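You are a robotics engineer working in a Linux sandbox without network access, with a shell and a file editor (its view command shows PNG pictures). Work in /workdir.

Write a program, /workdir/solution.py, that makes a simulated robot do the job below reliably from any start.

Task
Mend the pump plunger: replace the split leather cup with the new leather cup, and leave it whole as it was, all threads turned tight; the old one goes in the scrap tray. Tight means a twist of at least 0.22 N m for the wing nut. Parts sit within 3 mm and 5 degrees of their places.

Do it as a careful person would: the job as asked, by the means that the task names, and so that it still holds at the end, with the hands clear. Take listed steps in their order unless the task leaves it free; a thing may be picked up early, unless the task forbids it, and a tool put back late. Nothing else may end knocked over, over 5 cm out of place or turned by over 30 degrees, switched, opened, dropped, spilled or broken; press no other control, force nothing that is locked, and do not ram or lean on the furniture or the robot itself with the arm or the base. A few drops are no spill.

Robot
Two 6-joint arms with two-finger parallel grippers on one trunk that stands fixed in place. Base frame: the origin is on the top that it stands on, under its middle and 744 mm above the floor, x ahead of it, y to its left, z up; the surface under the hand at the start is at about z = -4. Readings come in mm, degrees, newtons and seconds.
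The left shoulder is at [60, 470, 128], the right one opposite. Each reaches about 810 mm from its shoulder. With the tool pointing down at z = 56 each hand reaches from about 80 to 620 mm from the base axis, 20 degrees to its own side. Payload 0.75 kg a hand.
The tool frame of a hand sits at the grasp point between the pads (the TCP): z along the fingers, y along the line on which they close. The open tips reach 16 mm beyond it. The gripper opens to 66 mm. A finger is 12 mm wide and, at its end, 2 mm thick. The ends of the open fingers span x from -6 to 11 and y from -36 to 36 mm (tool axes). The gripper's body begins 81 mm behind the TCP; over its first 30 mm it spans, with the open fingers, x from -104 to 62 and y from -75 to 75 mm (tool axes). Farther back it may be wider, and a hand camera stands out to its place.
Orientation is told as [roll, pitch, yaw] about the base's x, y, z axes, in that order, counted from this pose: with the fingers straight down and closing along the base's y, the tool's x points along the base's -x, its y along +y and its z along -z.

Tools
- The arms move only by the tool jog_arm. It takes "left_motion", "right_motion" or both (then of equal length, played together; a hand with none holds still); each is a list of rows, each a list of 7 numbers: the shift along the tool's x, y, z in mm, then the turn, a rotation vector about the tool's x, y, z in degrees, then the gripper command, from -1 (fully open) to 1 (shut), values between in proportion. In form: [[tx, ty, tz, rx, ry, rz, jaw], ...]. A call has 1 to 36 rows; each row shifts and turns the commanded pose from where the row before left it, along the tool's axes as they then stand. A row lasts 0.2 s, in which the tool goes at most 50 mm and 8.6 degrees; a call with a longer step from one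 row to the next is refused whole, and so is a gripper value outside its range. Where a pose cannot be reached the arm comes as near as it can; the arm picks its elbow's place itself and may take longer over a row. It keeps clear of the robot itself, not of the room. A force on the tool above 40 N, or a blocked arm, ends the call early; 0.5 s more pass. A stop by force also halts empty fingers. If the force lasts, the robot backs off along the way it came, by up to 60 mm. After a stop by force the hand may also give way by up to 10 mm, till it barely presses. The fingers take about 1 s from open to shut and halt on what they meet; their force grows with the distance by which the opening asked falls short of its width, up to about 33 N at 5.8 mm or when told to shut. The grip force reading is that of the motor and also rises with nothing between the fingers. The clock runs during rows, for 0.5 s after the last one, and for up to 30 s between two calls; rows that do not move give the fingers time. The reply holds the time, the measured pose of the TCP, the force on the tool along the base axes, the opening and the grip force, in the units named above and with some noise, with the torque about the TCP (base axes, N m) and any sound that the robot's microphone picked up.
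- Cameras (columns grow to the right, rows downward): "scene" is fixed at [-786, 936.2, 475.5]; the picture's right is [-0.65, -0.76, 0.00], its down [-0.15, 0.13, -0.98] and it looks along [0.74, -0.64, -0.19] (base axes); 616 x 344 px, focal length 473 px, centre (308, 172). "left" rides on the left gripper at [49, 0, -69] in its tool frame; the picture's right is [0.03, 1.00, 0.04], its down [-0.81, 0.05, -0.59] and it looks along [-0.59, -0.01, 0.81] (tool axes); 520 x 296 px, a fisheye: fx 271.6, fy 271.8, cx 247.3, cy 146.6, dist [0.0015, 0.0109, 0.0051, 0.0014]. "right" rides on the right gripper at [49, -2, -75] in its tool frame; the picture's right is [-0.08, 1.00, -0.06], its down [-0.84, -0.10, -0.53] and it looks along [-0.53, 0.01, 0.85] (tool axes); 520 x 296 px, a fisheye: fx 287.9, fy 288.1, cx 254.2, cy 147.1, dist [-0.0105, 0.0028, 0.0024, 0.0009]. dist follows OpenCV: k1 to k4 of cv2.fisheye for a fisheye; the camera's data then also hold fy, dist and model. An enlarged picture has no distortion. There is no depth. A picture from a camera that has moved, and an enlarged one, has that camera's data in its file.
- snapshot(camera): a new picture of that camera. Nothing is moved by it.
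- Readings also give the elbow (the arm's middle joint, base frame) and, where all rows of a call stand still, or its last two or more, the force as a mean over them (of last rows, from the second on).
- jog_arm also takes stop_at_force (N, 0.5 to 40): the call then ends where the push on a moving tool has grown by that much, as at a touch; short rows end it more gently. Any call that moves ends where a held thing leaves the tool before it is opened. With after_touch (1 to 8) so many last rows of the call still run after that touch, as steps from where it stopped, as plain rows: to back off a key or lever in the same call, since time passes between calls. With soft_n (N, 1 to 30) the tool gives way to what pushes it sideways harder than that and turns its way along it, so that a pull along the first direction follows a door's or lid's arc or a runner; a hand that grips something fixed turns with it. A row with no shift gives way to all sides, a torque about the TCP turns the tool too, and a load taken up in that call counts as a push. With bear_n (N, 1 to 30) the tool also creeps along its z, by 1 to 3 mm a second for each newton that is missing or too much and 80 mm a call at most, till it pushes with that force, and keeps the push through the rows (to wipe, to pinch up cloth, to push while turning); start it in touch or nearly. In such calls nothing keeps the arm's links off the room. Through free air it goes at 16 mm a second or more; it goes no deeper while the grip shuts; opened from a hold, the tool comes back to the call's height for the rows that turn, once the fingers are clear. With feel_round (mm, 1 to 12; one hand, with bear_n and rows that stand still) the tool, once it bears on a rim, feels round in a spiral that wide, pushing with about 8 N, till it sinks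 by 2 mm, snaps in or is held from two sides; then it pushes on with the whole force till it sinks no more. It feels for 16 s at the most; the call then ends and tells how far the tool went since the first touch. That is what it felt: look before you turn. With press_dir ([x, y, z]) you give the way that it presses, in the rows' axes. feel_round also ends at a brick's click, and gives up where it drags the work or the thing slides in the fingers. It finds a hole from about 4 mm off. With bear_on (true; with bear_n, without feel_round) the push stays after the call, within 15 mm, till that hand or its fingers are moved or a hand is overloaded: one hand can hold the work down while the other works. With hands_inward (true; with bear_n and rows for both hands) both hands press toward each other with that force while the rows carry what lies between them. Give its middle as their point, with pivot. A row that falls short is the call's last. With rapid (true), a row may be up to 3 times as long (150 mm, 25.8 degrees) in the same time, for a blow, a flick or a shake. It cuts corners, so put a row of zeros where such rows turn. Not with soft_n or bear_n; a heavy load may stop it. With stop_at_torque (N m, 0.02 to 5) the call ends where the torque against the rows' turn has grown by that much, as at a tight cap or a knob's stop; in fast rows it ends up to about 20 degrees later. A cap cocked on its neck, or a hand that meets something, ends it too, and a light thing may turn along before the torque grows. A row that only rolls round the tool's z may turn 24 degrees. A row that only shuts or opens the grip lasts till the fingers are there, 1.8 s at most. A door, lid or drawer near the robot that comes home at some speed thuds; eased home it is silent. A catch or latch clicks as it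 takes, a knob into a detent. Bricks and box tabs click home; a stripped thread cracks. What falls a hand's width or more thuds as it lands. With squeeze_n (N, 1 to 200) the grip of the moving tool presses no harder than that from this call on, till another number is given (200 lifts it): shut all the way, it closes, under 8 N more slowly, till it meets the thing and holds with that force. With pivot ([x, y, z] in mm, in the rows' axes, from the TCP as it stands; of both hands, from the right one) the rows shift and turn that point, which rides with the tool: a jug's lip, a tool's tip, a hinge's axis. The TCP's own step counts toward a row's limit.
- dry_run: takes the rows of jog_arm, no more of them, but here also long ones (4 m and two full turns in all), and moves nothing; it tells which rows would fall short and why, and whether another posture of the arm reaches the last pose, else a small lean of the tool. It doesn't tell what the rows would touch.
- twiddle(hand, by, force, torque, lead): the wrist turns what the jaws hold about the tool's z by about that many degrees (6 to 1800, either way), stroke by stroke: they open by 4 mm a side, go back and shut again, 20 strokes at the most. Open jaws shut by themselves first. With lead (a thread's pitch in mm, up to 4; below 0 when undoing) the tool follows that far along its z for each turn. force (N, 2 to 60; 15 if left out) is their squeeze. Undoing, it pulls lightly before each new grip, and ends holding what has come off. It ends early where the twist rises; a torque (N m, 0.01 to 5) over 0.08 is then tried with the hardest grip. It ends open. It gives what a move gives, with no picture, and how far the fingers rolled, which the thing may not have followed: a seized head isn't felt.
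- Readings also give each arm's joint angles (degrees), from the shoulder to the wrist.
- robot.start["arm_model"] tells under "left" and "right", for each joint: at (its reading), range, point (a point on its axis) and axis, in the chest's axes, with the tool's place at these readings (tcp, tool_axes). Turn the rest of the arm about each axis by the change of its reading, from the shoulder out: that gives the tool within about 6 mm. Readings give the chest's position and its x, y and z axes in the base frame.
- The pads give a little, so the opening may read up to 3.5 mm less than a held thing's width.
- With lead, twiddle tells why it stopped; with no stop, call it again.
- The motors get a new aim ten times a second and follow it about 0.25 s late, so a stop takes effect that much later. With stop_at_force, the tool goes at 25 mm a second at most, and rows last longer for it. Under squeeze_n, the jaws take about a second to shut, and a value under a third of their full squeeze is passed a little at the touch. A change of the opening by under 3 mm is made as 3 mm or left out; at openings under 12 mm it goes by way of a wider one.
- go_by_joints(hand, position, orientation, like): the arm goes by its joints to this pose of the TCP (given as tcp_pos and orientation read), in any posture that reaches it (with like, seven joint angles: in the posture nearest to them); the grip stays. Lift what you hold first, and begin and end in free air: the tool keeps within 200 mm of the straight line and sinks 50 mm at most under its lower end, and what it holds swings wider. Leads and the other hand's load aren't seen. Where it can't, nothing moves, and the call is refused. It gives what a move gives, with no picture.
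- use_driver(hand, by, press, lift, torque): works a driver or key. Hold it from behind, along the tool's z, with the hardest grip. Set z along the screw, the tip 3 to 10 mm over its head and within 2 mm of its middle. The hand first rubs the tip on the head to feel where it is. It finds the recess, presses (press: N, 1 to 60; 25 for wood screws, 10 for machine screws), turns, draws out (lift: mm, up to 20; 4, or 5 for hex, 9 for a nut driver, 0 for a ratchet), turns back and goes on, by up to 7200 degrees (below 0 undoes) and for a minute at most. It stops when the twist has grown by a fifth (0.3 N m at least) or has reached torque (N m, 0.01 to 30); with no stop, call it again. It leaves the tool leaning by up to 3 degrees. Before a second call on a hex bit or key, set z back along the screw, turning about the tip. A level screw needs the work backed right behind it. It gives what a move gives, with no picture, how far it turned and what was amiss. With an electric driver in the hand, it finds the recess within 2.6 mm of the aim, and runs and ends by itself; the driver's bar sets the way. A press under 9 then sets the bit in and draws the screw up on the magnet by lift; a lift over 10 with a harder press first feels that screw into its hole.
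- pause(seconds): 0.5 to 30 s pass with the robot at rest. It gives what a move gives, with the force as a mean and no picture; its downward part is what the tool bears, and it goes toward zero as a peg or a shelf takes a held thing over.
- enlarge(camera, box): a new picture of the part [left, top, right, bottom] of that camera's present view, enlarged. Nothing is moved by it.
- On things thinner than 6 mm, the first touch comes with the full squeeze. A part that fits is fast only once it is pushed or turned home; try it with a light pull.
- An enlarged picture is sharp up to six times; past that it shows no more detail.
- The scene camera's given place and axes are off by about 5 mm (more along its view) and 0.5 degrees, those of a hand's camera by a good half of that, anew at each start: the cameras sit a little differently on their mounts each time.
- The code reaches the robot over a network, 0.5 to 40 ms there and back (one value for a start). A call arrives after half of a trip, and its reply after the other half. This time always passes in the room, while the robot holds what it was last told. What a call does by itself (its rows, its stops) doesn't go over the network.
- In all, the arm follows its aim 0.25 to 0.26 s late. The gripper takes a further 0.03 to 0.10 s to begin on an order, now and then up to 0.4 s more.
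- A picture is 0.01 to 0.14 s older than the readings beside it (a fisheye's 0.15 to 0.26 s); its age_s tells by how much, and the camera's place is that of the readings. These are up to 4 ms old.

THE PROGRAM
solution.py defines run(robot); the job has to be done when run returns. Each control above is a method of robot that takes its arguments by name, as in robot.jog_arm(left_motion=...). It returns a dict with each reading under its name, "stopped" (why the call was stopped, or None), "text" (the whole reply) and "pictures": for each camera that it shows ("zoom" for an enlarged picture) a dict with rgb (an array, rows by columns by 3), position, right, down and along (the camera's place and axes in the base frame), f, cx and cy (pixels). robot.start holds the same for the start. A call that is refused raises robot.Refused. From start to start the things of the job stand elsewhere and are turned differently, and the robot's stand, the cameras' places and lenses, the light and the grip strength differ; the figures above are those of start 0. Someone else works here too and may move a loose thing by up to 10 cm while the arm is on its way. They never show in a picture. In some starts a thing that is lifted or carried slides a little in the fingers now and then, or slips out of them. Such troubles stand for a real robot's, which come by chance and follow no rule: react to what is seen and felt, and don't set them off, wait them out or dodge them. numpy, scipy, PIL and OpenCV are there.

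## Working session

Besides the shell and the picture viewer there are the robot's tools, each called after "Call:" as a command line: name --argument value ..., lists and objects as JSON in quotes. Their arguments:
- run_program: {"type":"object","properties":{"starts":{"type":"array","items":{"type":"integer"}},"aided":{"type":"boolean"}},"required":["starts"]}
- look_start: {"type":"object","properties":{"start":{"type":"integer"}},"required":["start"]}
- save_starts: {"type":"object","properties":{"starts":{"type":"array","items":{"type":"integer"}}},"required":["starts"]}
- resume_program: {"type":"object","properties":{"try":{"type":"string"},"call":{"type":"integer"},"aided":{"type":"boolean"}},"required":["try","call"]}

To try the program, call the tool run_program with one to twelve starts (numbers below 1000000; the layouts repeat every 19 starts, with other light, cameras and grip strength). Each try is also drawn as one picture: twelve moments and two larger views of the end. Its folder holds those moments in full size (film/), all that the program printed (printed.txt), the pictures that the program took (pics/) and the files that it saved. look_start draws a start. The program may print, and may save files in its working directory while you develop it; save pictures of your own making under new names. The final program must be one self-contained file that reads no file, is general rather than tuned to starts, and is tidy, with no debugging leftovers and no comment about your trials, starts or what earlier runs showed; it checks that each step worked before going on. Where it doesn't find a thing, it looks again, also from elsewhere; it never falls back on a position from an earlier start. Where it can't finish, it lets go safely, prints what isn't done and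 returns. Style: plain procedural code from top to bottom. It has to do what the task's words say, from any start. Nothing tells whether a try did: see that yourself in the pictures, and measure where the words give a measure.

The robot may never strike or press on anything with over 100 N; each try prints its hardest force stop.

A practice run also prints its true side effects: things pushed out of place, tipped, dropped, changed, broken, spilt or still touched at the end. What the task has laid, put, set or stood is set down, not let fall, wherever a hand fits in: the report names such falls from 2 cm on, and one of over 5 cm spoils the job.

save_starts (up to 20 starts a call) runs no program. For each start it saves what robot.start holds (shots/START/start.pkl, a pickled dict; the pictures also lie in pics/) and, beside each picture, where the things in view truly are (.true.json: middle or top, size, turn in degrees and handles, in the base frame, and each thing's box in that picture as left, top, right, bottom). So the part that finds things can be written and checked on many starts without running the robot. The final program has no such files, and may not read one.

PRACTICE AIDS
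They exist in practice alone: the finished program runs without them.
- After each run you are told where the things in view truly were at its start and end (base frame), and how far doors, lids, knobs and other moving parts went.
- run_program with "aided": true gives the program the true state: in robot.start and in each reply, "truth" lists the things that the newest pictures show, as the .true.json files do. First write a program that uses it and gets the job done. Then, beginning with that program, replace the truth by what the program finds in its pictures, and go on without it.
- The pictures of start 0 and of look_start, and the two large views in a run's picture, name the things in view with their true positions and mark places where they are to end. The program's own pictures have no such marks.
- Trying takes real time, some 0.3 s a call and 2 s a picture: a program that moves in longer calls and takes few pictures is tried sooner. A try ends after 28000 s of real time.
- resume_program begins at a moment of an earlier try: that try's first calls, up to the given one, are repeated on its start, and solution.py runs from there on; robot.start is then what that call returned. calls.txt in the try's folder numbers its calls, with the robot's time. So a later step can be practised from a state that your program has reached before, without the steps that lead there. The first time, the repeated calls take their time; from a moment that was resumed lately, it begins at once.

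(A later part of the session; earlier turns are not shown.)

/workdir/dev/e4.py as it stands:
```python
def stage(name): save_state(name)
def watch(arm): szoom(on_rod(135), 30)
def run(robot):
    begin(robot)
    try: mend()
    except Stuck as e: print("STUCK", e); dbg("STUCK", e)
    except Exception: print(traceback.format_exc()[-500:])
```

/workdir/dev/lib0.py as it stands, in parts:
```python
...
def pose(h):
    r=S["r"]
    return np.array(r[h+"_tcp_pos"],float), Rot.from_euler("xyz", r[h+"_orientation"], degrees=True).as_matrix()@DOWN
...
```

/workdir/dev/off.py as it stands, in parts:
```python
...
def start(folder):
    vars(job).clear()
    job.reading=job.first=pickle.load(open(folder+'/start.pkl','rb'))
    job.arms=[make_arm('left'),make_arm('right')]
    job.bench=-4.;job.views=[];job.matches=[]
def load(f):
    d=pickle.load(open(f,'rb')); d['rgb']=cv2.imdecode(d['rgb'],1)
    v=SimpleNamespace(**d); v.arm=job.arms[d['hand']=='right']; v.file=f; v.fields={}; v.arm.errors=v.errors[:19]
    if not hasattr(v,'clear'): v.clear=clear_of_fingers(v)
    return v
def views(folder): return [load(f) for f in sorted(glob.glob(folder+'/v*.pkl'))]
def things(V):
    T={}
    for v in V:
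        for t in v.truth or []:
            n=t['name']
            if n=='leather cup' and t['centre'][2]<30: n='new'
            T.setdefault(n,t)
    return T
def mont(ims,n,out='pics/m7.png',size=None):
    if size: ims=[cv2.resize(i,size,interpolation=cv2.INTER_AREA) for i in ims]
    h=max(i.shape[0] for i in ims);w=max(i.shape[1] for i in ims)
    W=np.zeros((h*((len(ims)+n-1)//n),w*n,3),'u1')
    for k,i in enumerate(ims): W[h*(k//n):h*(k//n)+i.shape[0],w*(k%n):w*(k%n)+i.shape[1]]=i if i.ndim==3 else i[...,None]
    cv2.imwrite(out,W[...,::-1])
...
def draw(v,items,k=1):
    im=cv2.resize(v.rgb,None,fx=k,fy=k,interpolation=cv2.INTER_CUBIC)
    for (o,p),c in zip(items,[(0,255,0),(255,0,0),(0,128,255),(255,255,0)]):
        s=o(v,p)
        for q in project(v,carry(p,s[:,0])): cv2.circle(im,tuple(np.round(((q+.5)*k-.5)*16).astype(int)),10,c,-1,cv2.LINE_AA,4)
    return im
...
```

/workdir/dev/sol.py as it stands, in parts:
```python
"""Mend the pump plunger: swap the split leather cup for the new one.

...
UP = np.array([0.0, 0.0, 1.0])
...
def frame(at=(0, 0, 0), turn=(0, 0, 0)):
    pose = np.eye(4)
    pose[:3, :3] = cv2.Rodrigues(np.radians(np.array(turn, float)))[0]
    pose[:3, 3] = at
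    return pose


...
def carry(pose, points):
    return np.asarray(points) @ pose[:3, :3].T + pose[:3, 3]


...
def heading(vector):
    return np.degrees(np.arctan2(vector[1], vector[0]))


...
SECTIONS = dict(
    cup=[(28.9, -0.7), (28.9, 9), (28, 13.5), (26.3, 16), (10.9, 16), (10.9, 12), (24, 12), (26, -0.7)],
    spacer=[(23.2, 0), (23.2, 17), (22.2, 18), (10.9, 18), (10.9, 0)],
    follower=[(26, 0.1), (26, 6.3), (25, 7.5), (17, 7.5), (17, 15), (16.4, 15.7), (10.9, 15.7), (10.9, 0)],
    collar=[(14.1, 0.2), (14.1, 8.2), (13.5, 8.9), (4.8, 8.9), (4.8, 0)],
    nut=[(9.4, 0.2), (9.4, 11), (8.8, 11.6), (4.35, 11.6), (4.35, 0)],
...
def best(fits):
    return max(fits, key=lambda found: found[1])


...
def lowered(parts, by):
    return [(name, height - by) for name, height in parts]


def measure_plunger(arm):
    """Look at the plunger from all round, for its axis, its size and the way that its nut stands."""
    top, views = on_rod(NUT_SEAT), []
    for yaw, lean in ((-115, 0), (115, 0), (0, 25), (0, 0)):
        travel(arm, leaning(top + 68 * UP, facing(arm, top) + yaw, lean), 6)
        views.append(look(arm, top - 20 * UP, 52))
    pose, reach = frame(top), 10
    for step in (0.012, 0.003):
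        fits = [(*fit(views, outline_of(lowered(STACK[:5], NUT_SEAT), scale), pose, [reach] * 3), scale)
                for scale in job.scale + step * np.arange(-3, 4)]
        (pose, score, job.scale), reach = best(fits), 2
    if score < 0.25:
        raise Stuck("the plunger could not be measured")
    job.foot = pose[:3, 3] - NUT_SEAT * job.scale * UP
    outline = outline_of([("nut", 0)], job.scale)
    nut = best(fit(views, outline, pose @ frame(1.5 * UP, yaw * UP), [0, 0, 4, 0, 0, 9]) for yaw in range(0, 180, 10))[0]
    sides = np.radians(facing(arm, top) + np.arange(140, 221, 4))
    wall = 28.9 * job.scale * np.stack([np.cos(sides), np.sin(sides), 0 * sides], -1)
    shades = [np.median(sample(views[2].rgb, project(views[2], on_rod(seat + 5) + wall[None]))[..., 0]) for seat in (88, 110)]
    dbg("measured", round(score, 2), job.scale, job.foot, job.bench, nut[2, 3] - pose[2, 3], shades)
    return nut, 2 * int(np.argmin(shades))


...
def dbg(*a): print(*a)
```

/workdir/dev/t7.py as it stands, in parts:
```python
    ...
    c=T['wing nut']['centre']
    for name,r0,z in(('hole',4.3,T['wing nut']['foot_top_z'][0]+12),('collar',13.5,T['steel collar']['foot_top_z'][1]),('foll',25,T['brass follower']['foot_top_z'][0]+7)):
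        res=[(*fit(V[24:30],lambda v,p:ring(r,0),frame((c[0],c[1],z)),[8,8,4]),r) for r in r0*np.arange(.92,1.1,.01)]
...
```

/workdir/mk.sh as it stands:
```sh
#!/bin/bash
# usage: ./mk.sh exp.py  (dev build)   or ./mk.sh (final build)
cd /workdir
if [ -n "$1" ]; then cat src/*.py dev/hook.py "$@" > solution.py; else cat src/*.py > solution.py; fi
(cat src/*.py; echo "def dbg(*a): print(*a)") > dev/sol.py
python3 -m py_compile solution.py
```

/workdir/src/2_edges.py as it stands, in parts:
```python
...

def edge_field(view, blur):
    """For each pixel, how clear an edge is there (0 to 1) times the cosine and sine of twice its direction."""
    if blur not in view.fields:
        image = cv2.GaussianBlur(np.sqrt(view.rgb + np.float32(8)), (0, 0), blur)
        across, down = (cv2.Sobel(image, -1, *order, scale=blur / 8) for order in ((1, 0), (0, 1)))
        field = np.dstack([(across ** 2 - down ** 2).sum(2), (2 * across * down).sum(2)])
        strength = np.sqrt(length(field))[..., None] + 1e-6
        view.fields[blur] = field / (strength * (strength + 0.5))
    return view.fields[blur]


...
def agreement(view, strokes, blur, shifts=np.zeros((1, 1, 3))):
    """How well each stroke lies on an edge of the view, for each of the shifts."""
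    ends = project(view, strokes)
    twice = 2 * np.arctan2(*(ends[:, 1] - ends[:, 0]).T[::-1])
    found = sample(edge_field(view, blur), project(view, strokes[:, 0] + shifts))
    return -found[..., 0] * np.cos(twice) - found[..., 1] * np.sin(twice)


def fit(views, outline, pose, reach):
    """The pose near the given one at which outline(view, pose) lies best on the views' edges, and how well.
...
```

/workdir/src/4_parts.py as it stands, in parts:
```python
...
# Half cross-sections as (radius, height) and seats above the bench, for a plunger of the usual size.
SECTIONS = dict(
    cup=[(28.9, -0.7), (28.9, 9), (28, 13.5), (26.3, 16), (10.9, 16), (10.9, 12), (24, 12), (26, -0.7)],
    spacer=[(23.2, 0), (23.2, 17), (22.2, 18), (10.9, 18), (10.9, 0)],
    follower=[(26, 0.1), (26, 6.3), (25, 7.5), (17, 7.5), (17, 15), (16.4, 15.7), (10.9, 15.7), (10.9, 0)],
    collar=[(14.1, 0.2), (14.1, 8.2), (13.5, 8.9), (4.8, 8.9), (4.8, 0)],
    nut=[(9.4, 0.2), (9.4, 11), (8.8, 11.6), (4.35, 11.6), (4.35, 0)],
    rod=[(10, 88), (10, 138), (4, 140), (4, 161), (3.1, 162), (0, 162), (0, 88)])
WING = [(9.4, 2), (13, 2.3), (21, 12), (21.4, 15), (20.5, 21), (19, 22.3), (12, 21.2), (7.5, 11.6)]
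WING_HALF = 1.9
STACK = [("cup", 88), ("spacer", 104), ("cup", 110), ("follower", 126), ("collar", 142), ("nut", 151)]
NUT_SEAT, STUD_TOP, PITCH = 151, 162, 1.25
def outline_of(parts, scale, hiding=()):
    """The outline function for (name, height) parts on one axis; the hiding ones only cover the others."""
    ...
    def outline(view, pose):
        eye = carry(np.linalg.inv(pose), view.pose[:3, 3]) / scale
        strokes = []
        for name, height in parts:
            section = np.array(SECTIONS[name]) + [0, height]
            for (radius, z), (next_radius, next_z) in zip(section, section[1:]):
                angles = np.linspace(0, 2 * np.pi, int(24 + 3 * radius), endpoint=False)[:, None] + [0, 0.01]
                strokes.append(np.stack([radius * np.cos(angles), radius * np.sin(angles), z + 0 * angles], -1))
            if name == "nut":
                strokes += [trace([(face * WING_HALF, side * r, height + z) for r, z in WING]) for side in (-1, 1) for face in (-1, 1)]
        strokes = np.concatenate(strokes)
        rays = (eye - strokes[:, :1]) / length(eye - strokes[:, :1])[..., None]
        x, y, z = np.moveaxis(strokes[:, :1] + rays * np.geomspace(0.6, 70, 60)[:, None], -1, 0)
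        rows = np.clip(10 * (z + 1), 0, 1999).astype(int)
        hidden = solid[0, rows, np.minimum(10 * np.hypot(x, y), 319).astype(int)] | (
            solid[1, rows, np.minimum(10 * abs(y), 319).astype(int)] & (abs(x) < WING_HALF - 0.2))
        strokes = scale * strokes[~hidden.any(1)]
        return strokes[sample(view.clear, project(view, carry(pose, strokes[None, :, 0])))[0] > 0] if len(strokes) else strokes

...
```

View /workdir/pics/m7.png

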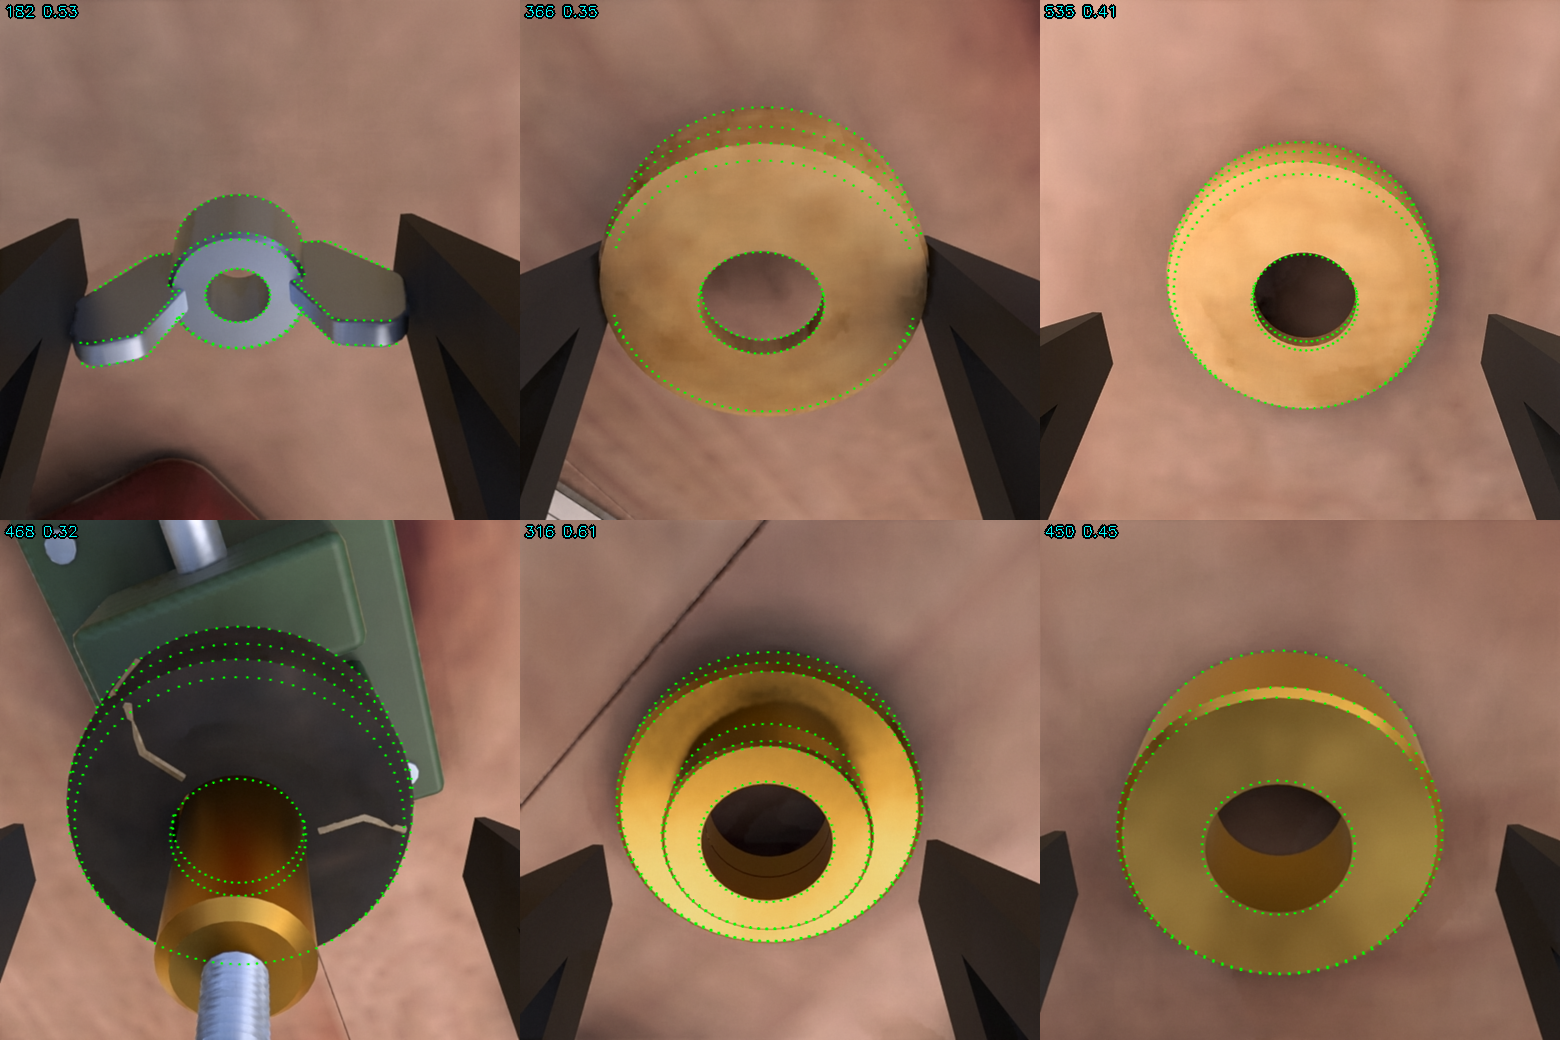

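```bash
cd /workdir && python3 - <<'E'
import re
s=open('src/2_edges.py').read()
s=s.replace("field / (strength * (strength + 0.5))","field / (strength * (strength + EDGE[0] + EDGE[1] * np.median(strength[::4, ::4])))")
s=s.replace("def edge_field","EDGE=[0.5,0]\ndef edge_field")
open('src/2_edges.py','w').write(s)
s=open('src/4_parts.py').read()
s=s.replace("for (radius, z), (next_radius, next_z) in zip(section, section[1:]):","for radius, z in section[section[:, 0] > 0]:")
s=s.replace("cup=[(28.9, -0.7), (28.9, 9), (28, 13.5), (26.3, 16), (10.9, 16), (10.9, 12), (24, 12), (26, -0.7)]","cup=[(28.9, -0.7), (28.2, 13.7), (10.9, 16), (10.9, 12), (24, 12), (26, -0.7)]")
s=s.replace("rod=[(10, 88), (10, 138), (4, 140), (4, 161), (3.1, 162), (0, 162), (0, 88)]","rod=[(10, 88), (10, 137), (7.3, 140), (4, 140), (4, 161), (3.1, 162), (0, 162), (0, 88)]")
open('src/4_parts.py','w').write(s)
E
./mk.sh dev/e4.py; cat > dev/cases.py <<'E'
from off import *
import re
SH={'wing nut':'nut','collar':'collar','follower':'follower','upper cup':'cup','lower cup':'cup','new cup':'cup','spacer':'spacer'}
SEAT={'collar':142,'follower':126,'upper cup':110,'spacer':104,'lower cup':88}
def cases(folders):
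    C=[]
    for f in folders:
        start(f); last=None; onrod=False
        for l in open(f+'/dbg.txt'):
            m=re.match(r'\[(\d+) \d+\] (take_off|hold|laid|seen|pick_up) (wing nut|collar|follower|upper cup|lower cup|new cup|spacer)?',l)
            if not m: continue
            last=m[3] or last
            if m[2]=='pick_up': continue
            v=load(f+'/v%04d.pkl'%int(m[1]))
            rod=m[2]=='take_off' or onrod; onrod=m[2]=='take_off'
            C.append(SimpleNamespace(v=v,name=last,shape=SH[last],kind=m[2],rod=rod,pose=frame(v.at-8*UP,(heading(v.tool[:3,1])-90)*UP)))
    return C
E
cat > dev/t12.py <<'E'
from cases import *
C=cases(['runs/014_start%d'%s for s in (38,39,40,50)])
print(len(C))
for E in ([.5,0],[.02,2],[.02,4],[.05,3],[0.1,2]):
    sol.EDGE[:]=E; R={}; F=[]; med=[]
    for c in C:
        c.v.fields={}
        o=outline_of([(c.shape,0)],c.v.scale,[('rod',-SEAT[c.name])] if c.rod else [])
        p,s=fit([c.v],o,c.pose,[6,6,6,0,0,8*(c.shape=='nut')])
        R.setdefault(c.shape,[]).append(s)
        F.append(fit([c.v],o,c.pose@frame((0,12,0)),[6,6,6,0,0,8*(c.shape=='nut')])[1])
    print(E,{k:np.round(np.percentile(r,[0,10,50,100]),2).tolist() for k,r in R.items()},'false',np.percentile(F,[50,90,100]))
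E
python3 dev/t12.py
```

```text
59
[0.5, 0] {'nut': [0.0, 0.37, 0.51, 0.57], 'collar': [0.5, 0.51, 0.55, 0.61], 'follower': [0.38, 0.43, 0.49, 0.61], 'cup': [0.28, 0.36, 0.48, 0.57], 'spacer': [0.41, 0.43, 0.46, 0.48]} false [0.08 0.13 0.18]
[0.02, 2] {'nut': [0.0, 0.62, 0.75, 0.8], 'collar': [0.79, 0.8, 0.82, 0.87], 'follower': [0.64, 0.66, 0.73, 0.85], 'cup': [0.49, 0.59, 0.7, 0.85], 'spacer': [0.69, 0.69, 0.73, 0.77]} false [0.13 0.23 0.29]
[0.02, 4] {'nut': [0.0, 0.55, 0.67, 0.74], 'collar': [0.69, 0.71, 0.74, 0.81], 'follower': [0.53, 0.55, 0.63, 0.78], 'cup': [0.42, 0.49, 0.61, 0.78], 'spacer': [0.59, 0.6, 0.63, 0.69]} false [0.1  0.18 0.25]
[0.05, 3] {'nut': [0.0, 0.55, 0.68, 0.74], 'collar': [0.71, 0.73, 0.74, 0.81], 'follower': [0.55, 0.58, 0.65, 0.79], 'cup': [0.43, 0.5, 0.62, 0.78], 'spacer': [0.61, 0.61, 0.64, 0.69]} false [0.11 0.19 0.26]
[0.1, 2] {'nut': [0.0, 0.54, 0.67, 0.73], 'collar': [0.7, 0.72, 0.74, 0.8], 'follower': [0.56, 0.59, 0.65, 0.78], 'cup': [0.42, 0.51, 0.63, 0.77], 'spacer': [0.62, 0.62, 0.63, 0.67]} false [0.11 0.19 0.25]
```

```bash
cd /workdir && sed -i 's/EDGE=\[0.5,0\]/EDGE=[0.04,2]/' src/2_edges.py && ./mk.sh dev/e4.py; cat > dev/t13.py <<'E'
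from cases import *
F=['runs/014_start%d'%s for s in (38,39,40,50)]
C=cases(F)
for f in F:
    start(f)
    for l in list(open(f+'/dbg.txt')):
        m=re.match(r'\[(\d+) \d+\] nut \[.*?\] \S+ \[.*?\] (\S+) (\S+)',l)
        if m and float(m[3])>.3 and int(m[1])%2:
            v=load(f+'/v%04d.pkl'%int(m[1])); C.append(SimpleNamespace(v=v,name='wing nut',shape='nut',kind='on',rod=False,pose=frame(v.at,float(m[2])*UP)))
def ol(c): return outline_of([(c.shape,0)],c.v.scale,[('rod',-SEAT[c.name])] if c.rod else [])
for sh in sys.argv[1:]:
    D=[c for c in C if c.shape==sh and abs(c.v.gap-50)>2]
    for c in D: c.pose,c.s=fit([c.v],ol(c),c.pose,[6,6,6,0,0,8*(sh=='nut')])
    D=[c for c in D if c.s>.4][:22]
    lists=[sol.SECTIONS[sh]]+[sol.WING]*(sh=='nut')
    def total(): return np.mean([agreement(c.v,carry(c.pose,ol(c)(c.v,c.pose)),1.3).mean() for c in D])
    def strength():
        t=0
        for c in D:
            t+=agreement(c.v,carry(c.pose,ol(c)(c.v,c.pose)),1.3).mean()
        return t/len(D)
    sol.EDGE[:]=[0.5,2]
    for c in D: c.v.fields={}
    for it,d in enumerate((.3,.2,.1)):
        for c in D: c.pose,c.s=fit([c.v],ol(c),c.pose,[1.5,1.5,2]+[3*(c.kind=='hold')]*2+[3*(sh=='nut')])
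        b=strength()
        for L in lists:
            for i in range(len(L)):
                for ax in (0,1):
                    for sg in (1,-1):
                        for _ in range(3):
                            old=L[i]; q=list(old); q[ax]=round(q[ax]+sg*d,2); L[i]=tuple(q); t=strength()
                            if t>b+0.0008: b=t
                            else: L[i]=old; break
        print(sh,len(D),round(b,3),lists,flush=True)
E
export OMP_NUM_THREADS=1; (time python3 dev/t13.py nut) > /tmp/a 2>&1 & python3 dev/t13.py cup collar spacer follower; wait; cat /tmp/a
```

```text
cup 17 0.517 [[(28.9, -1.0), (28.2, 14.0), (10.9, 15.7), (10.6, 12), (24, 12), (26, -0.7)]]
cup 17 0.561 [[(28.9, -1.4), (28.2, 14.2), (10.9, 15.5), (10.6, 12), (24, 12), (26, -0.7)]]
cup 17 0.568 [[(28.9, -1.4), (28.2, 14.3), (10.8, 15.5), (10.6, 12), (24, 12), (26, -0.7)]]
collar 12 0.576 [[(14.1, 0.2), (14.1, 8.2), (13.5, 8.9), (4.5, 8.6), (4.8, 0)]]
collar 12 0.58 [[(14.1, 0.2), (14.1, 8.2), (13.5, 8.9), (4.5, 8.6), (4.8, 0)]]
collar 12 0.586 [[(14.1, 0.2), (14.1, 8.2), (13.5, 8.9), (4.6, 8.7), (4.8, 0)]]
spacer 4 0.551 [[(23.2, 0.3), (23.2, 17), (22.2, 18), (10.6, 18), (10.9, 0)]]
spacer 4 0.566 [[(23.2, 0.5), (23.2, 16.8), (22.2, 18), (10.4, 18), (10.9, 0)]]
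spacer 4 0.569 [[(23.2, 0.5), (23.2, 16.8), (22.2, 18), (10.5, 18), (10.9, 0)]]
follower 9 0.533 [[(26, 0.1), (26, 6.6), (25, 7.5), (17, 7.8), (17, 14.7), (16.4, 15.7), (10.6, 15.7), (10.9, 0)]]
follower 9 0.538 [[(26, 0.1), (26, 6.6), (25, 7.7), (17, 7.8), (17, 14.7), (16.4, 15.7), (10.6, 15.7), (10.9, 0)]]
follower 9 0.541 [[(26, 0.1), (26, 6.6), (25, 7.7), (17, 7.8), (16.9, 14.6), (16.4, 15.7), (10.6, 15.7), (10.9, 0)]]
nut 22 0.517 [[(9.4, 0.2), (9.4, 10.7), (8.8, 11.6), (4.35, 11.6), (4.35, 0)], [(9.4, 2), (12.1, 2.3), (21, 12), (21.7, 15), (20.5, 21), (18.7, 22.3), (12, 21.2), (7.2, 11.9)]]
nut 22 0.526 [[(9.4, 0.2), (9.4, 10.9), (8.8, 11.6), (4.35, 11.6), (4.35, 0)], [(9.4, 2), (12.1, 2.3), (21, 12), (21.7, 15), (20.5, 21), (18.5, 22.3), (12, 21.2), (7.2, 11.9)]]
nut 22 0.526 [[(9.4, 0.2), (9.4, 10.9), (8.8, 11.6), (4.35, 11.6), (4.35, 0)], [(9.4, 2), (12.1, 2.3), (21, 12), (21.7, 15), (20.5, 21), (18.5, 22.3), (12, 21.2), (7.2, 11.9)]]

real	0m24.342s
user	0m23.745s
sys	0m0.431s
```

```bash
cd /workdir && python3 - <<'E'
import re
s=open('src/4_parts.py').read()
a=s.index("SECTIONS = dict("); b=s.index("WING_HALF =")
s=s[:a]+'''SECTIONS = dict(
    cup=[(28.9, 0), (28.2, 15.6), (10.6, 16.7), (10.6, 13.2), (25.5, 13.2), (26.3, 0)],
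    spacer=[(23.2, 0.5), (23.2, 16.8), (22.2, 18), (10.6, 18), (10.6, 0)],
    follower=[(26, 0.1), (26, 6.6), (25, 7.7), (17, 7.7), (17, 14.7), (16.4, 15.7), (10.6, 15.7), (10.6, 0)],
    collar=[(14.1, 0.2), (14.1, 8.2), (13.5, 8.8), (4.55, 8.8), (4.55, 0)],
    nut=[(9.4, 0.2), (9.4, 10.9), (8.8, 11.6), (4.35, 11.6), (4.35, 0)],
    rod=[(10, 88), (10, 137), (7.3, 140), (4, 140), (4, 161), (3.1, 162), (0, 162), (0, 88)])
WING = [(9.4, 2), (12.1, 2.3), (21, 12), (21.7, 15), (20.5, 21), (18.5, 22.3), (12, 21.2), (7.2, 11.9)]
'''+s[b:]
s=s.replace('("cup", 88), ("spacer", 104), ("cup", 110)','("cup", 87), ("spacer", 104), ("cup", 109)')
open('src/4_parts.py','w').write(s)
E
sed -i "s/'upper cup':110/'upper cup':109/; s/'lower cup':88/'lower cup':87/" dev/cases.py; ./mk.sh dev/e4.py; cat > dev/t14.py <<'E'
from cases import *
F=['runs/014_start%d'%s for s in (38,39,40,50)]
G=[]
for f in F:
    start(f)
    l=[l for l in open(f+'/dbg.txt') if 'measured' in l][0]; n=int(l[1:].split()[0])
    V=[load(x) for x in sorted(glob.glob(f+'/v*.pkl')) if 78<int(x[-8:-4])<=n]
    sc=float(l.split()[4]); pose=frame(V[0].at+20*UP)
    fs=[(*fit(V,outline_of(lowered(STACK[:5],151),s),pose,[8,8,8]),s) for s in sc+.003*np.arange(-4,5)]
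    p,s,sc2=best(fs); print(f[-2:],len(V),round(s,2),round(sc,3),round(sc2,3),'foot',p[2,3]-151*sc2-V[0].bench,'truth',[ (t['name'][:6],np.round(t['size'][0]/sc2,1)) for t in things(V).values() if 'cup' in t['name']])
    out=[]
    for i in range(5):
        o=outline_of(lowered([STACK[i]],151),sc2,lowered(STACK[:i]+STACK[i+1:5],151))
        q,s=fit(V,o,p,[0,0,3]); out.append((round(q[2,3]-p[2,3],2),round(s,2)))
    print('   ',np.array(out).T)
ims=[]
for c in cases(F):
    if c.kind=='take_off':
        i=['lower cup','spacer','upper cup','follower','collar'].index(c.name); h=SEAT[c.name]; sc=c.v.scale
        o=outline_of(lowered(STACK[:i+1],h),sc,[('rod',-h)])
        p,s=fit([c.v],o,c.pose,[5,5,5])
        o2=outline_of([('rod',-h)],sc,lowered(STACK[:i+1],h))
        q,s2=fit([c.v],o2,p,[2,2,3])
        print(c.v.file[14:16],c.name,(p-c.pose)[:3,3],round(s,2),(q-p)[:3,3]@c.v.tool[:3,:3],round(s2,2))
        if '38' in c.v.file[:17] and i<4: ims.append(draw(c.v,[(o,p),(o2,p)]))
mont(ims[1:],3)
E
python3 dev/t14.py
```

```text
38 4 0.42 0.985 0.985 foot -0.11949880030215354 truth [('leathe', np.float64(55.9)), ('leathe', np.float64(55.9)), ('split ', np.float64(55.9))]
    [[ 1.52 -2.93  1.49 -0.36 -0.14]
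 [ 0.34  0.24  0.44  0.62  0.42]]
39 4 0.36 0.97 0.97 foot -0.13760863271616414 truth [('leathe', np.float64(55.7)), ('leathe', np.float64(55.7)), ('split ', np.float64(55.7))]
    [[ 2.63 -2.24  1.57 -0.31 -0.08]
 [ 0.31  0.13  0.38  0.56  0.36]]
40 4 0.39 1.015 1.012 foot 0.7766605482811233 truth [('leathe', np.float64(56.3)), ('leathe', np.float64(56.3)), ('split ', np.float64(56.3))]
    [[ 1.7  -2.89  1.52 -0.37  0.  ]
 [ 0.36  0.21  0.38  0.56  0.39]]
50 4 0.4 1.053 1.053 foot -1.0692990497167032 truth [('leathe', np.float64(56.0)), ('leathe', np.float64(56.0)), ('split ', np.float64(56.0))]
    [[ 2.76 -2.88  1.92 -0.28 -0.29]
 [ 0.37  0.18  0.39  0.61  0.38]]
38 collar [-0.41 -0.3  -0.09] 0.48 [ 1.22  0.12 -0.87] 0.43
38 follower [-0.32  0.21 -1.35] 0.6 [ 1.57 -0.2  -1.77] 0.54
38 upper cup [-0.16  1.18 -2.75] 0.69 [ 1.62 -0.34 -1.67] 0.5
38 spacer [-0.6  -0.34  0.16] 0.47 [-0.06 -0.11  1.44] 0.49
38 lower cup [ 1.07  1.01 -2.74] 0.76 [ 1.6   0.61 -1.13] 0.6
40 collar [ 0.04  0.31 -0.31] 0.42 [-1.2  -0.02  2.29] 0.41
40 follower [ 0.27 -0.17 -1.38] 0.55 [ 1.53  0.15 -1.68] 0.48
40 upper cup [ 0.86 -1.02 -3.77] 0.7 [ 1.59 -0.06 -1.74] 0.48
50 collar [-0.31  0.08 -2.3 ] 0.47 [-1.14 -0.01  2.11] 0.45
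```

View /workdir/pics/m7.png

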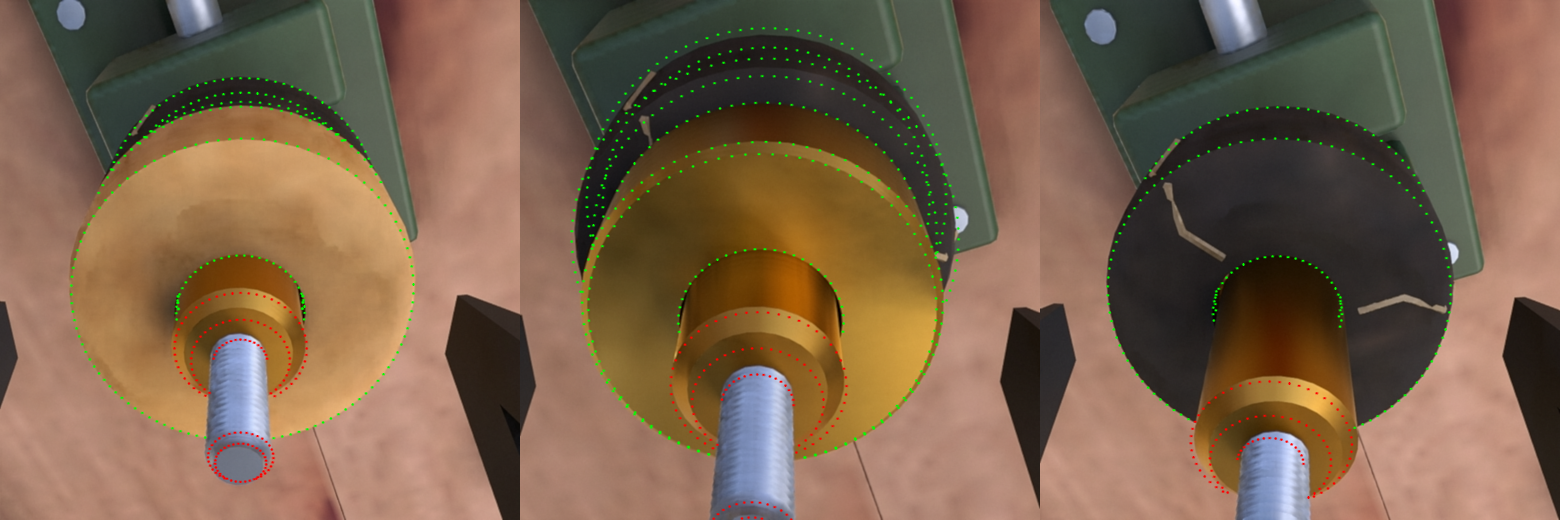

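```bash
cd /workdir && cat > dev/t15.py <<'E'
from cases import *
for f in ['runs/014_start%d'%s for s in (38,39,40,50)]+['runs/011_start%d'%s for s in (20,21,25,29,34)]:
    start(f); V=views(f); T=things(V); b=V[-1].bench
    s=T['new']['size'][0]/56
    z0=T['new']['centre'][2]-T['new']['size'][2]/2
    print(f[-2:],round(s,3),round(b-z0,1),[(k[:6],np.round(np.array(t['size'])[[0,2]]/s,1).tolist(),round((t['centre'][2]-t['size'][2]/2-z0)/s,1)) for k,t in sorted(T.items(),key=lambda kt:kt[1].get('centre',[0,0,0])[2]) if 'centre' in t and (t['centre'][2]>60)and t['size'][0]<100])
    if '011' in f: print([(v.n,v.hand[0],int(v.f)) for v in V if v.n>51])
E
python3 dev/t15.py
```

```text
38 0.982 0.2 [('split ', [56.0, 16.3], 88.6), ('brass ', [45.8, 18.3], 104.9), ('leathe', [56.0, 16.3], 111.0), ('brass ', [50.9, 16.3], 127.3), ('steel ', [27.5, 9.2], 143.1), ('wing n', [43.8, 23.4], 152.2)]
39 0.964 1.4 [('split ', [56.0, 16.6], 88.1), ('leathe', [56.0, 16.6], 111.0), ('brass ', [50.8, 16.6], 126.5), ('steel ', [27.0, 9.3], 142.6), ('wing n', [43.6, 22.8], 153.5)]
40 1.018 0.2 [('leathe', [56.0, 15.7], 87.4), ('brass ', [45.2, 17.7], 103.2), ('split ', [56.0, 15.7], 109.1), ('brass ', [50.1, 15.7], 125.8), ('steel ', [27.5, 8.8], 141.0), ('wing n', [44.2, 22.6], 150.8)]
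50 1.054 -0.2 [('leathe', [56.0, 16.1], 87.3), ('split ', [56.0, 16.1], 109.2), ('brass ', [50.3, 16.1], 125.3), ('steel ', [26.6, 8.5], 141.4), ('wing n', [43.7, 22.8], 152.3)]
20 0.964 1.4 [('split ', [56.0, 16.6], 88.1), ('brass ', [45.6, 17.6], 105.3), ('leathe', [56.0, 16.6], 111.0), ('brass ', [50.8, 16.6], 126.5), ('steel ', [27.0, 9.3], 142.6), ('wing n', [43.6, 22.8], 153.5)]
[(56, 'r', 743), (59, 'r', 743), (61, 'r', 753), (64, 'r', 633), (67, 'r', 641), (70, 'r', 637), (74, 'r', 533), (75, 'r', 824), (82, 'l', 817), (84, 'l', 742), (85, 'l', 1348)]
21 1.018 -1.3 [('leathe', [56.0, 15.7], 87.4), ('brass ', [45.2, 17.7], 103.2), ('split ', [56.0, 15.7], 109.1), ('brass ', [50.1, 15.7], 125.8), ('steel ', [27.5, 8.8], 141.0), ('wing n', [44.2, 22.6], 150.8)]
[(58, 'l', 770), (60, 'l', 764), (65, 'l', 764), (68, 'l', 659), (74, 'l', 671), (80, 'l', 663), (83, 'l', 560), (84, 'l', 875), (92, 'r', 807), (95, 'r', 725), (96, 'r', 1399)]
25 0.964 0.8 [('leathe', [56.0, 16.6], 88.1), ('brass ', [45.6, 17.6], 105.3), ('split ', [56.0, 16.6], 111.0), ('brass ', [50.8, 16.6], 126.5), ('steel ', [27.0, 9.3], 142.6), ('wing n', [44.6, 22.8], 155.6)]
[(58, 'r', 785), (61, 'r', 807), (66, 'r', 807), (68, 'r', 693), (74, 'r', 691), (80, 'r', 695), (85, 'r', 597), (86, 'r', 931), (93, 'l', 817), (96, 'l', 757), (97, 'l', 1444)]
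29 0.946 -0.5 [('split ', [56.0, 15.8], 87.7), ('brass ', [45.4, 18.0], 103.5), ('leathe', [56.0, 15.8], 108.8), ('brass ', [49.7, 15.8], 124.7), ('steel ', [26.4, 8.5], 141.1), ('wing n', [43.3, 23.2], 150.6)]
[(58, 'l', 751), (63, 'l', 766), (66, 'l', 761), (69, 'l', 650), (73, 'l', 650), (79, 'l', 649), (85, 'l', 545), (86, 'l', 800), (94, 'r', 845), (97, 'r', 770), (98, 'r', 1440)]
34 1.0 0.9 [('leathe', [56.0, 16.0], 89.0), ('brass ', [46.0, 18.0], 105.0), ('split ', [56.0, 16.0], 111.0), ('brass ', [51.0, 16.0], 127.0), ('steel ', [27.0, 9.0], 143.5), ('wing n', [44.0, 23.0], 152.5)]
[(55, 'r', 791), (58, 'r', 791), (62, 'r', 791), (65, 'r', 679), (71, 'r', 663), (77, 'r', 672), (83, 'r', 670), (84, 'r', 1027), (97, 'l', 911), (100, 'l', 764), (101, 'l', 1366)]
```

```bash
cd /workdir && cat > dev/t16.py <<'E'
from cases import *
S=sol.SECTIONS
S['cup']=[(28.5,0),(27.8,15),(10.5,16),(10.5,12.5),(25.5,12.5),(26,0)]
S['follower']=[(26, 0), (26, 6.6), (25, 7.7), (17, 7.7), (17, 14.9), (16.4, 16), (10.5, 16), (10.5, 0)]
S['spacer'][0]=(23.2,0)
ST=[("cup", 88), ("spacer", 104), ("cup", 110), ("follower", 126), ("collar", 142), ("nut", 151)]
G=[]
for f in ['runs/014_start%d'%s for s in (38,39,40,50)]+['runs/011_start%d'%s for s in (20,21,25,29,34)]:
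    start(f)
    if '014' in f:
        l=[l for l in open(f+'/dbg.txt') if 'measured' in l][0]; n=int(l[1:].split()[0])
        V=[load(x) for x in sorted(glob.glob(f+'/v*.pkl')) if 78<int(x[-8:-4])<=n]
    else:
        V=[load(x) for x in sorted(glob.glob(f+'/v*.pkl')) if 51<int(x[-8:-4])][:7]
    T=things(V); s=T['leather cup']['size'][0]/56
    foot=np.r_[T['steel collar']['centre'][:2],V[0].bench]
    g=SimpleNamespace(V=V,s=s,pose=frame(foot+130*s*UP),f=f,T=[])
    g.pose=fit(V,outline_of(lowered(ST[:5],130),s),g.pose,[10,10,10])[0]
    if '014' in f: g.T=[(c.v,1+['lower cup','spacer','upper cup','follower','collar'].index(c.name)) for c in cases([f]) if c.kind=='take_off']
    G.append(g)
sol.EDGE[:]=[.25,2]
def refit():
    I=[]
    for g in G:
        g.pose,sc,g.s=best((*fit(g.V,outline_of(lowered(ST[:5],130),s),g.pose,[2,2,2]),s) for s in g.s+.004*np.arange(-2,3))
        for v in g.V[-4:]: I.append((v,ST[:5],[ST[5]],g.s,fit([v],outline_of(lowered(ST[:5],130),g.s),g.pose,[1,1,0])[0]))
        for v,k in g.T:
            P=ST[:k]+[('rod',0)]
            I+=[(v,P,[],g.s,fit([v],outline_of(lowered(P,130),g.s),g.pose,[2.5,2.5,0])[0])]*1
    return I
def total():
    t=0;n=0
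    for v,P,H,s,p in I:
        a=agreement(v,carry(p,outline_of(lowered(P,130),s,lowered(H,130))(v,p)),1.3); w=1 if H else 3; t+=a.mean()*w; n+=w
    return t/n
VARS=[('cup',[0],0),('cup',[1],0),('cup',[1],1),('cup',[0],1),('cup',[2,3],0),('spacer',[0,1],0),('spacer',[2],0),('spacer',[1],1),('follower',[0,1],0),('follower',[2],0),('follower',[1],1),('follower',[2,3],1),('follower',[3,4],0),('follower',[5],0),('follower',[4],1),
 ('collar',[0,1],0),('collar',[2],0),('collar',[1],1),('collar',[2,3],1),('rod',[0,1],0),('rod',[1],1),('rod',[2,3],1),('rod',[2],0),('rod',[4],1),('rod',[5,6],1),('rod',[5],0)]
for d in (.4,.3,.2,.1):
    I=refit(); b=total()
    for sh,ii,ax in VARS:
        for sg in (1,-1):
            ok=False
            for _ in range(5):
                old=list(S[sh]); dd=d*(2 if sh=='rod' and ax else 1)
                for i in ii: q=list(S[sh][i]); q[ax]=round(q[ax]+sg*dd,2); S[sh][i]=tuple(q)
                t=total()
                if t>b+.0002: b=t; ok=True
                else: S[sh][:]=old; break
            if ok: break
    print(round(b,3),S,[(round(g.s,3),round(g.pose[2,3]-130*g.s-g.V[0].bench,1)) for g in G],flush=True)
E
time python3 dev/t16.py | sed 's/np.float64//g' | tail -2
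```

```text
0.468 {'cup': [(28.5, 0), (27.6, 14.9), (8.9, 16), (8.9, 12.5), (25.5, 12.5), (26, 0)], 'spacer': [(23.2, 0), (23.2, 16.8), (22.2, 18), (10.6, 18), (10.6, 0)], 'follower': [(26.2, 0), (26.2, 5.8), (25, 7.4), (17, 7.4), (17, 14.7), (16.4, 16), (10.5, 16), (10.5, 0)], 'collar': [(14.1, 0.2), (14.1, 7.8), (13.5, 8.5), (4.55, 8.5), (4.55, 0)], 'nut': [(9.4, 0.2), (9.4, 10.9), (8.8, 11.6), (4.35, 11.6), (4.35, 0)], 'rod': [(10, 88), (10, 135.4), (7.9, 137.6), (4, 137.6), (4, 159.4), (2.9, 161.2), (0, 161.2), (0, 88)]} [((0.99), (-0.7)), ((0.972), (-0.6)), ((1.018), (-0.0)), ((1.058), (-1.7)), ((0.968), (0.0)), ((1.022), (-0.5)), ((0.976), (-1.0)), ((0.946), (-1.0)), ((1.012), (-1.1))]
0.471 {'cup': [(28.5, 0), (27.6, 14.7), (8.9, 16), (8.9, 12.5), (25.5, 12.5), (26, 0)], 'spacer': [(23.2, 0), (23.2, 16.8), (22.2, 18), (10.6, 18), (10.6, 0)], 'follower': [(26.2, 0), (26.2, 5.8), (25, 7.4), (17, 7.4), (17, 14.7), (16.4, 16), (10.5, 16), (10.5, 0)], 'collar': [(14.1, 0.2), (14.1, 7.7), (13.5, 8.5), (4.55, 8.5), (4.55, 0)], 'nut': [(9.4, 0.2), (9.4, 10.9), (8.8, 11.6), (4.35, 11.6), (4.35, 0)], 'rod': [(10, 88), (10, 135.4), (7.9, 137.6), (4, 137.6), (4, 159.4), (3.0, 161.2), (0, 161.2), (0, 88)]} [((0.99), (-0.7)), ((0.972), (-0.6)), ((1.018), (-0.0)), ((1.058), (-1.6)), ((0.968), (0.0)), ((1.022), (-0.3)), ((0.976), (-1.0)), ((0.946), (-1.0)), ((1.012), (-1.1))]
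real	2m18.203s
user	2m30.980s
sys	0m0.507s
```

```bash
cd /workdir && python3 - <<'E'
s=open('src/4_parts.py').read()
a=s.index("SECTIONS = dict("); b=s.index("WING = ")
s=s[:a]+'''SECTIONS = dict(
    cup=[(28.5, 0), (27.7, 15), (10.45, 16.1), (10.45, 12.7), (25.5, 12.7), (26, 0)],
    spacer=[(23.2, 0.3), (23.2, 16.8), (22.2, 18), (10.55, 18), (10.55, 0)],
    follower=[(26.1, 0), (26.1, 6.3), (25, 7.6), (17, 7.6), (17, 14.8), (16.4, 15.9), (10.6, 15.9), (10.6, 0)],
    collar=[(14.1, 0.1), (14.1, 8), (13.5, 8.7), (4.55, 8.7), (4.55, 0)],
    nut=[(9.4, 0.2), (9.4, 10.9), (8.8, 11.6), (4.35, 11.6), (4.35, 0)],
    rod=[(10, 88), (10, 135.6), (7.9, 137.8), (4, 137.8), (4, 160), (3, 161.5), (0, 161.5), (0, 88)])
'''+s[b:]
s=s.replace('("cup", 87), ("spacer", 104), ("cup", 109)','("cup", 88), ("spacer", 104), ("cup", 110)')
open('src/4_parts.py','w').write(s)
s=open('src/2_edges.py').read()
s=s.replace("EDGE=[0.04,2]\n","").replace("EDGE[0] + EDGE[1] *","0.04 + 2 *")
open('src/2_edges.py','w').write(s)
E
sed -i "s/'upper cup':109/'upper cup':110/; s/'lower cup':87/'lower cup':88/" dev/cases.py
cat > dev/fz.py <<'E'
import re,sys
def rows(f):
    for l in open(f+'/moves.txt'):
        m=re.match(r'(\d+) (\S+) (\w) (\d+) \[(.*?)\] (\S+) -> \[(.*?)\] \[(.*?)\] F \[(.*?)\] Tz (\S+) gap (\S+) (\S+)',l)
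        if m: yield dict(n=int(m[1]),t=float(m[2]),h=m[3],k=int(m[4]),c=[float(x) for x in m[5].split()],jaw=float(m[6]),p=eval(m[7]),o=eval(m[8]),F=eval(m[9]),Tz=float(m[10]),gap=float(m[11]),g=float(m[12]),rest=l[m.end():].strip())
if __name__=='__main__':
    R=list(rows(sys.argv[1]))
    for a in sys.argv[2:]:
        lo,hi=map(int,a.split('-'))
        print(a,' '.join('%.1f/%.1f/%.0f'%(r['c'][2],q['p'][2]-r['p'][2],r['F'][2]) for q,r in zip(R,R[1:]) if lo<=r['n']<=hi))
E
python3 dev/fz.py runs/014_start38 183-197 241-254 300-313 367-381 436-447 506-523 459-475 478-497 536-543; python3 dev/fz.py runs/014_start40 384-398 413-422
```

```text
183-197 2.9/3.0/5 2.9/2.9/5 3.0/2.0/6 3.0/2.3/6 3.0/3.7/6 3.0/3.1/5 3.1/0.9/22 3.0/1.1/23 2.4/1.5/25 1.4/1.0/26 0.7/4.1/11 0.0/-0.2/18 -13.2/-4.2/-11 -7.2/-7.8/-8 -6.0/-5.7/-10
241-254 3.0/2.3/6 3.0/2.4/6 3.0/2.3/6 3.1/3.7/5 3.0/2.2/5 3.1/3.2/6 3.1/3.7/6 3.1/1.2/16 2.3/0.3/22 3.0/0.1/32 -5.3/0.0/17 0.0/-0.4/16 -15.4/-3.1/-9 -7.6/-6.8/-9
300-313 3.0/3.9/5 3.0/2.6/5 3.0/2.7/5 3.0/3.4/5 3.0/3.5/4 3.1/2.2/10 2.6/0.3/22 3.0/1.5/31 1.4/0.0/32 2.1/0.1/3 3.0/0.0/10 -6.5/-0.3/-7 0.0/0.1/-8 -14.4/-12.6/-9
367-381 3.1/3.5/4 3.5/2.9/5 3.1/3.6/4 3.3/3.2/5 3.4/2.6/6 3.2/3.8/5 3.0/2.5/4 2.1/1.1/8 1.3/0.2/12 1.8/0.0/18 2.7/0.2/21 -5.8/0.1/6 0.0/1.3/3 -20.5/-3.1/-8 -9.3/-8.5/-7
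436-447 3.0/2.5/4 3.1/3.7/4 3.0/3.0/4 3.2/3.1/4 3.1/2.5/3 3.0/2.8/7 3.0/0.4/19 3.0/0.8/21 -6.0/0.2/7 0.0/0.0/4 -16.6/-4.9/-9 -7.0/-7.9/-8
506-523 2.9/3.7/6 3.0/3.6/5 3.0/3.2/6 3.3/2.5/5 3.4/4.5/6 3.0/2.7/6 3.1/3.3/5 3.1/3.0/4 3.1/3.3/5 3.1/2.1/5 3.0/3.2/8 1.8/0.2/12 2.6/0.4/19 3.0/0.5/27 -7.4/0.6/6 0.0/0.2/3 -18.0/-4.8/-8 -7.0/-6.9/-9
459-475 7.3/7.7/5 7.5/7.2/6 7.1/7.6/6 7.0/8.1/5 7.5/5.6/6 7.4/7.5/6 7.0/6.4/5 5.3/5.2/6 1.7/2.5/5 3.2/3.3/6 3.1/3.1/4 3.0/2.7/5 3.0/2.4/6 3.0/3.6/3 1.6/1.4/5 0.6/2.7/5
478-497 -12.1/-3.6/-5 -7.9/-0.7/-6 -6.7/-2.6/-4 -5.4/-2.7/-8 -5.0/-6.6/-2 -5.0/-3.9/-9 -5.1/-5.5/-6 -5.0/-5.9/-2 -5.1/-4.9/-7 -5.0/-5.3/-6 -5.0/-5.0/-8 -5.0/-4.6/-8 -5.0/-6.3/-6 -5.0/-3.5/-7 -5.0/-4.6/-7 -5.0/-4.8/-6 -5.0/-6.8/-7 -5.0/-5.4/-6 -1.7/-1.8/-6
536-543 4.2/3.8/5 4.0/3.3/5 4.0/4.1/5 4.0/4.9/6 4.1/4.2/5 4.1/3.8/5 3.2/2.6/4 1.4/2.1/5
384-398 3.0/1.9/4 3.0/3.8/4 3.1/3.0/4 3.0/3.7/4 3.0/3.0/4 3.3/3.6/4 2.5/1.4/7 1.3/0.0/10 1.9/0.1/13 2.8/0.0/17 -6.0/0.0/8 0.0/0.3/4 -25.7/-2.9/-7 -10.0/-10.2/-7 -5.1/-5.1/-7
413-422 13.5/13.9/5 4.0/3.8/4 4.1/4.4/6 4.1/4.4/6 4.0/4.2/4 4.1/6.8/2 2.7/2.0/4 1.3/0.0/4 1.9/1.2/4
```

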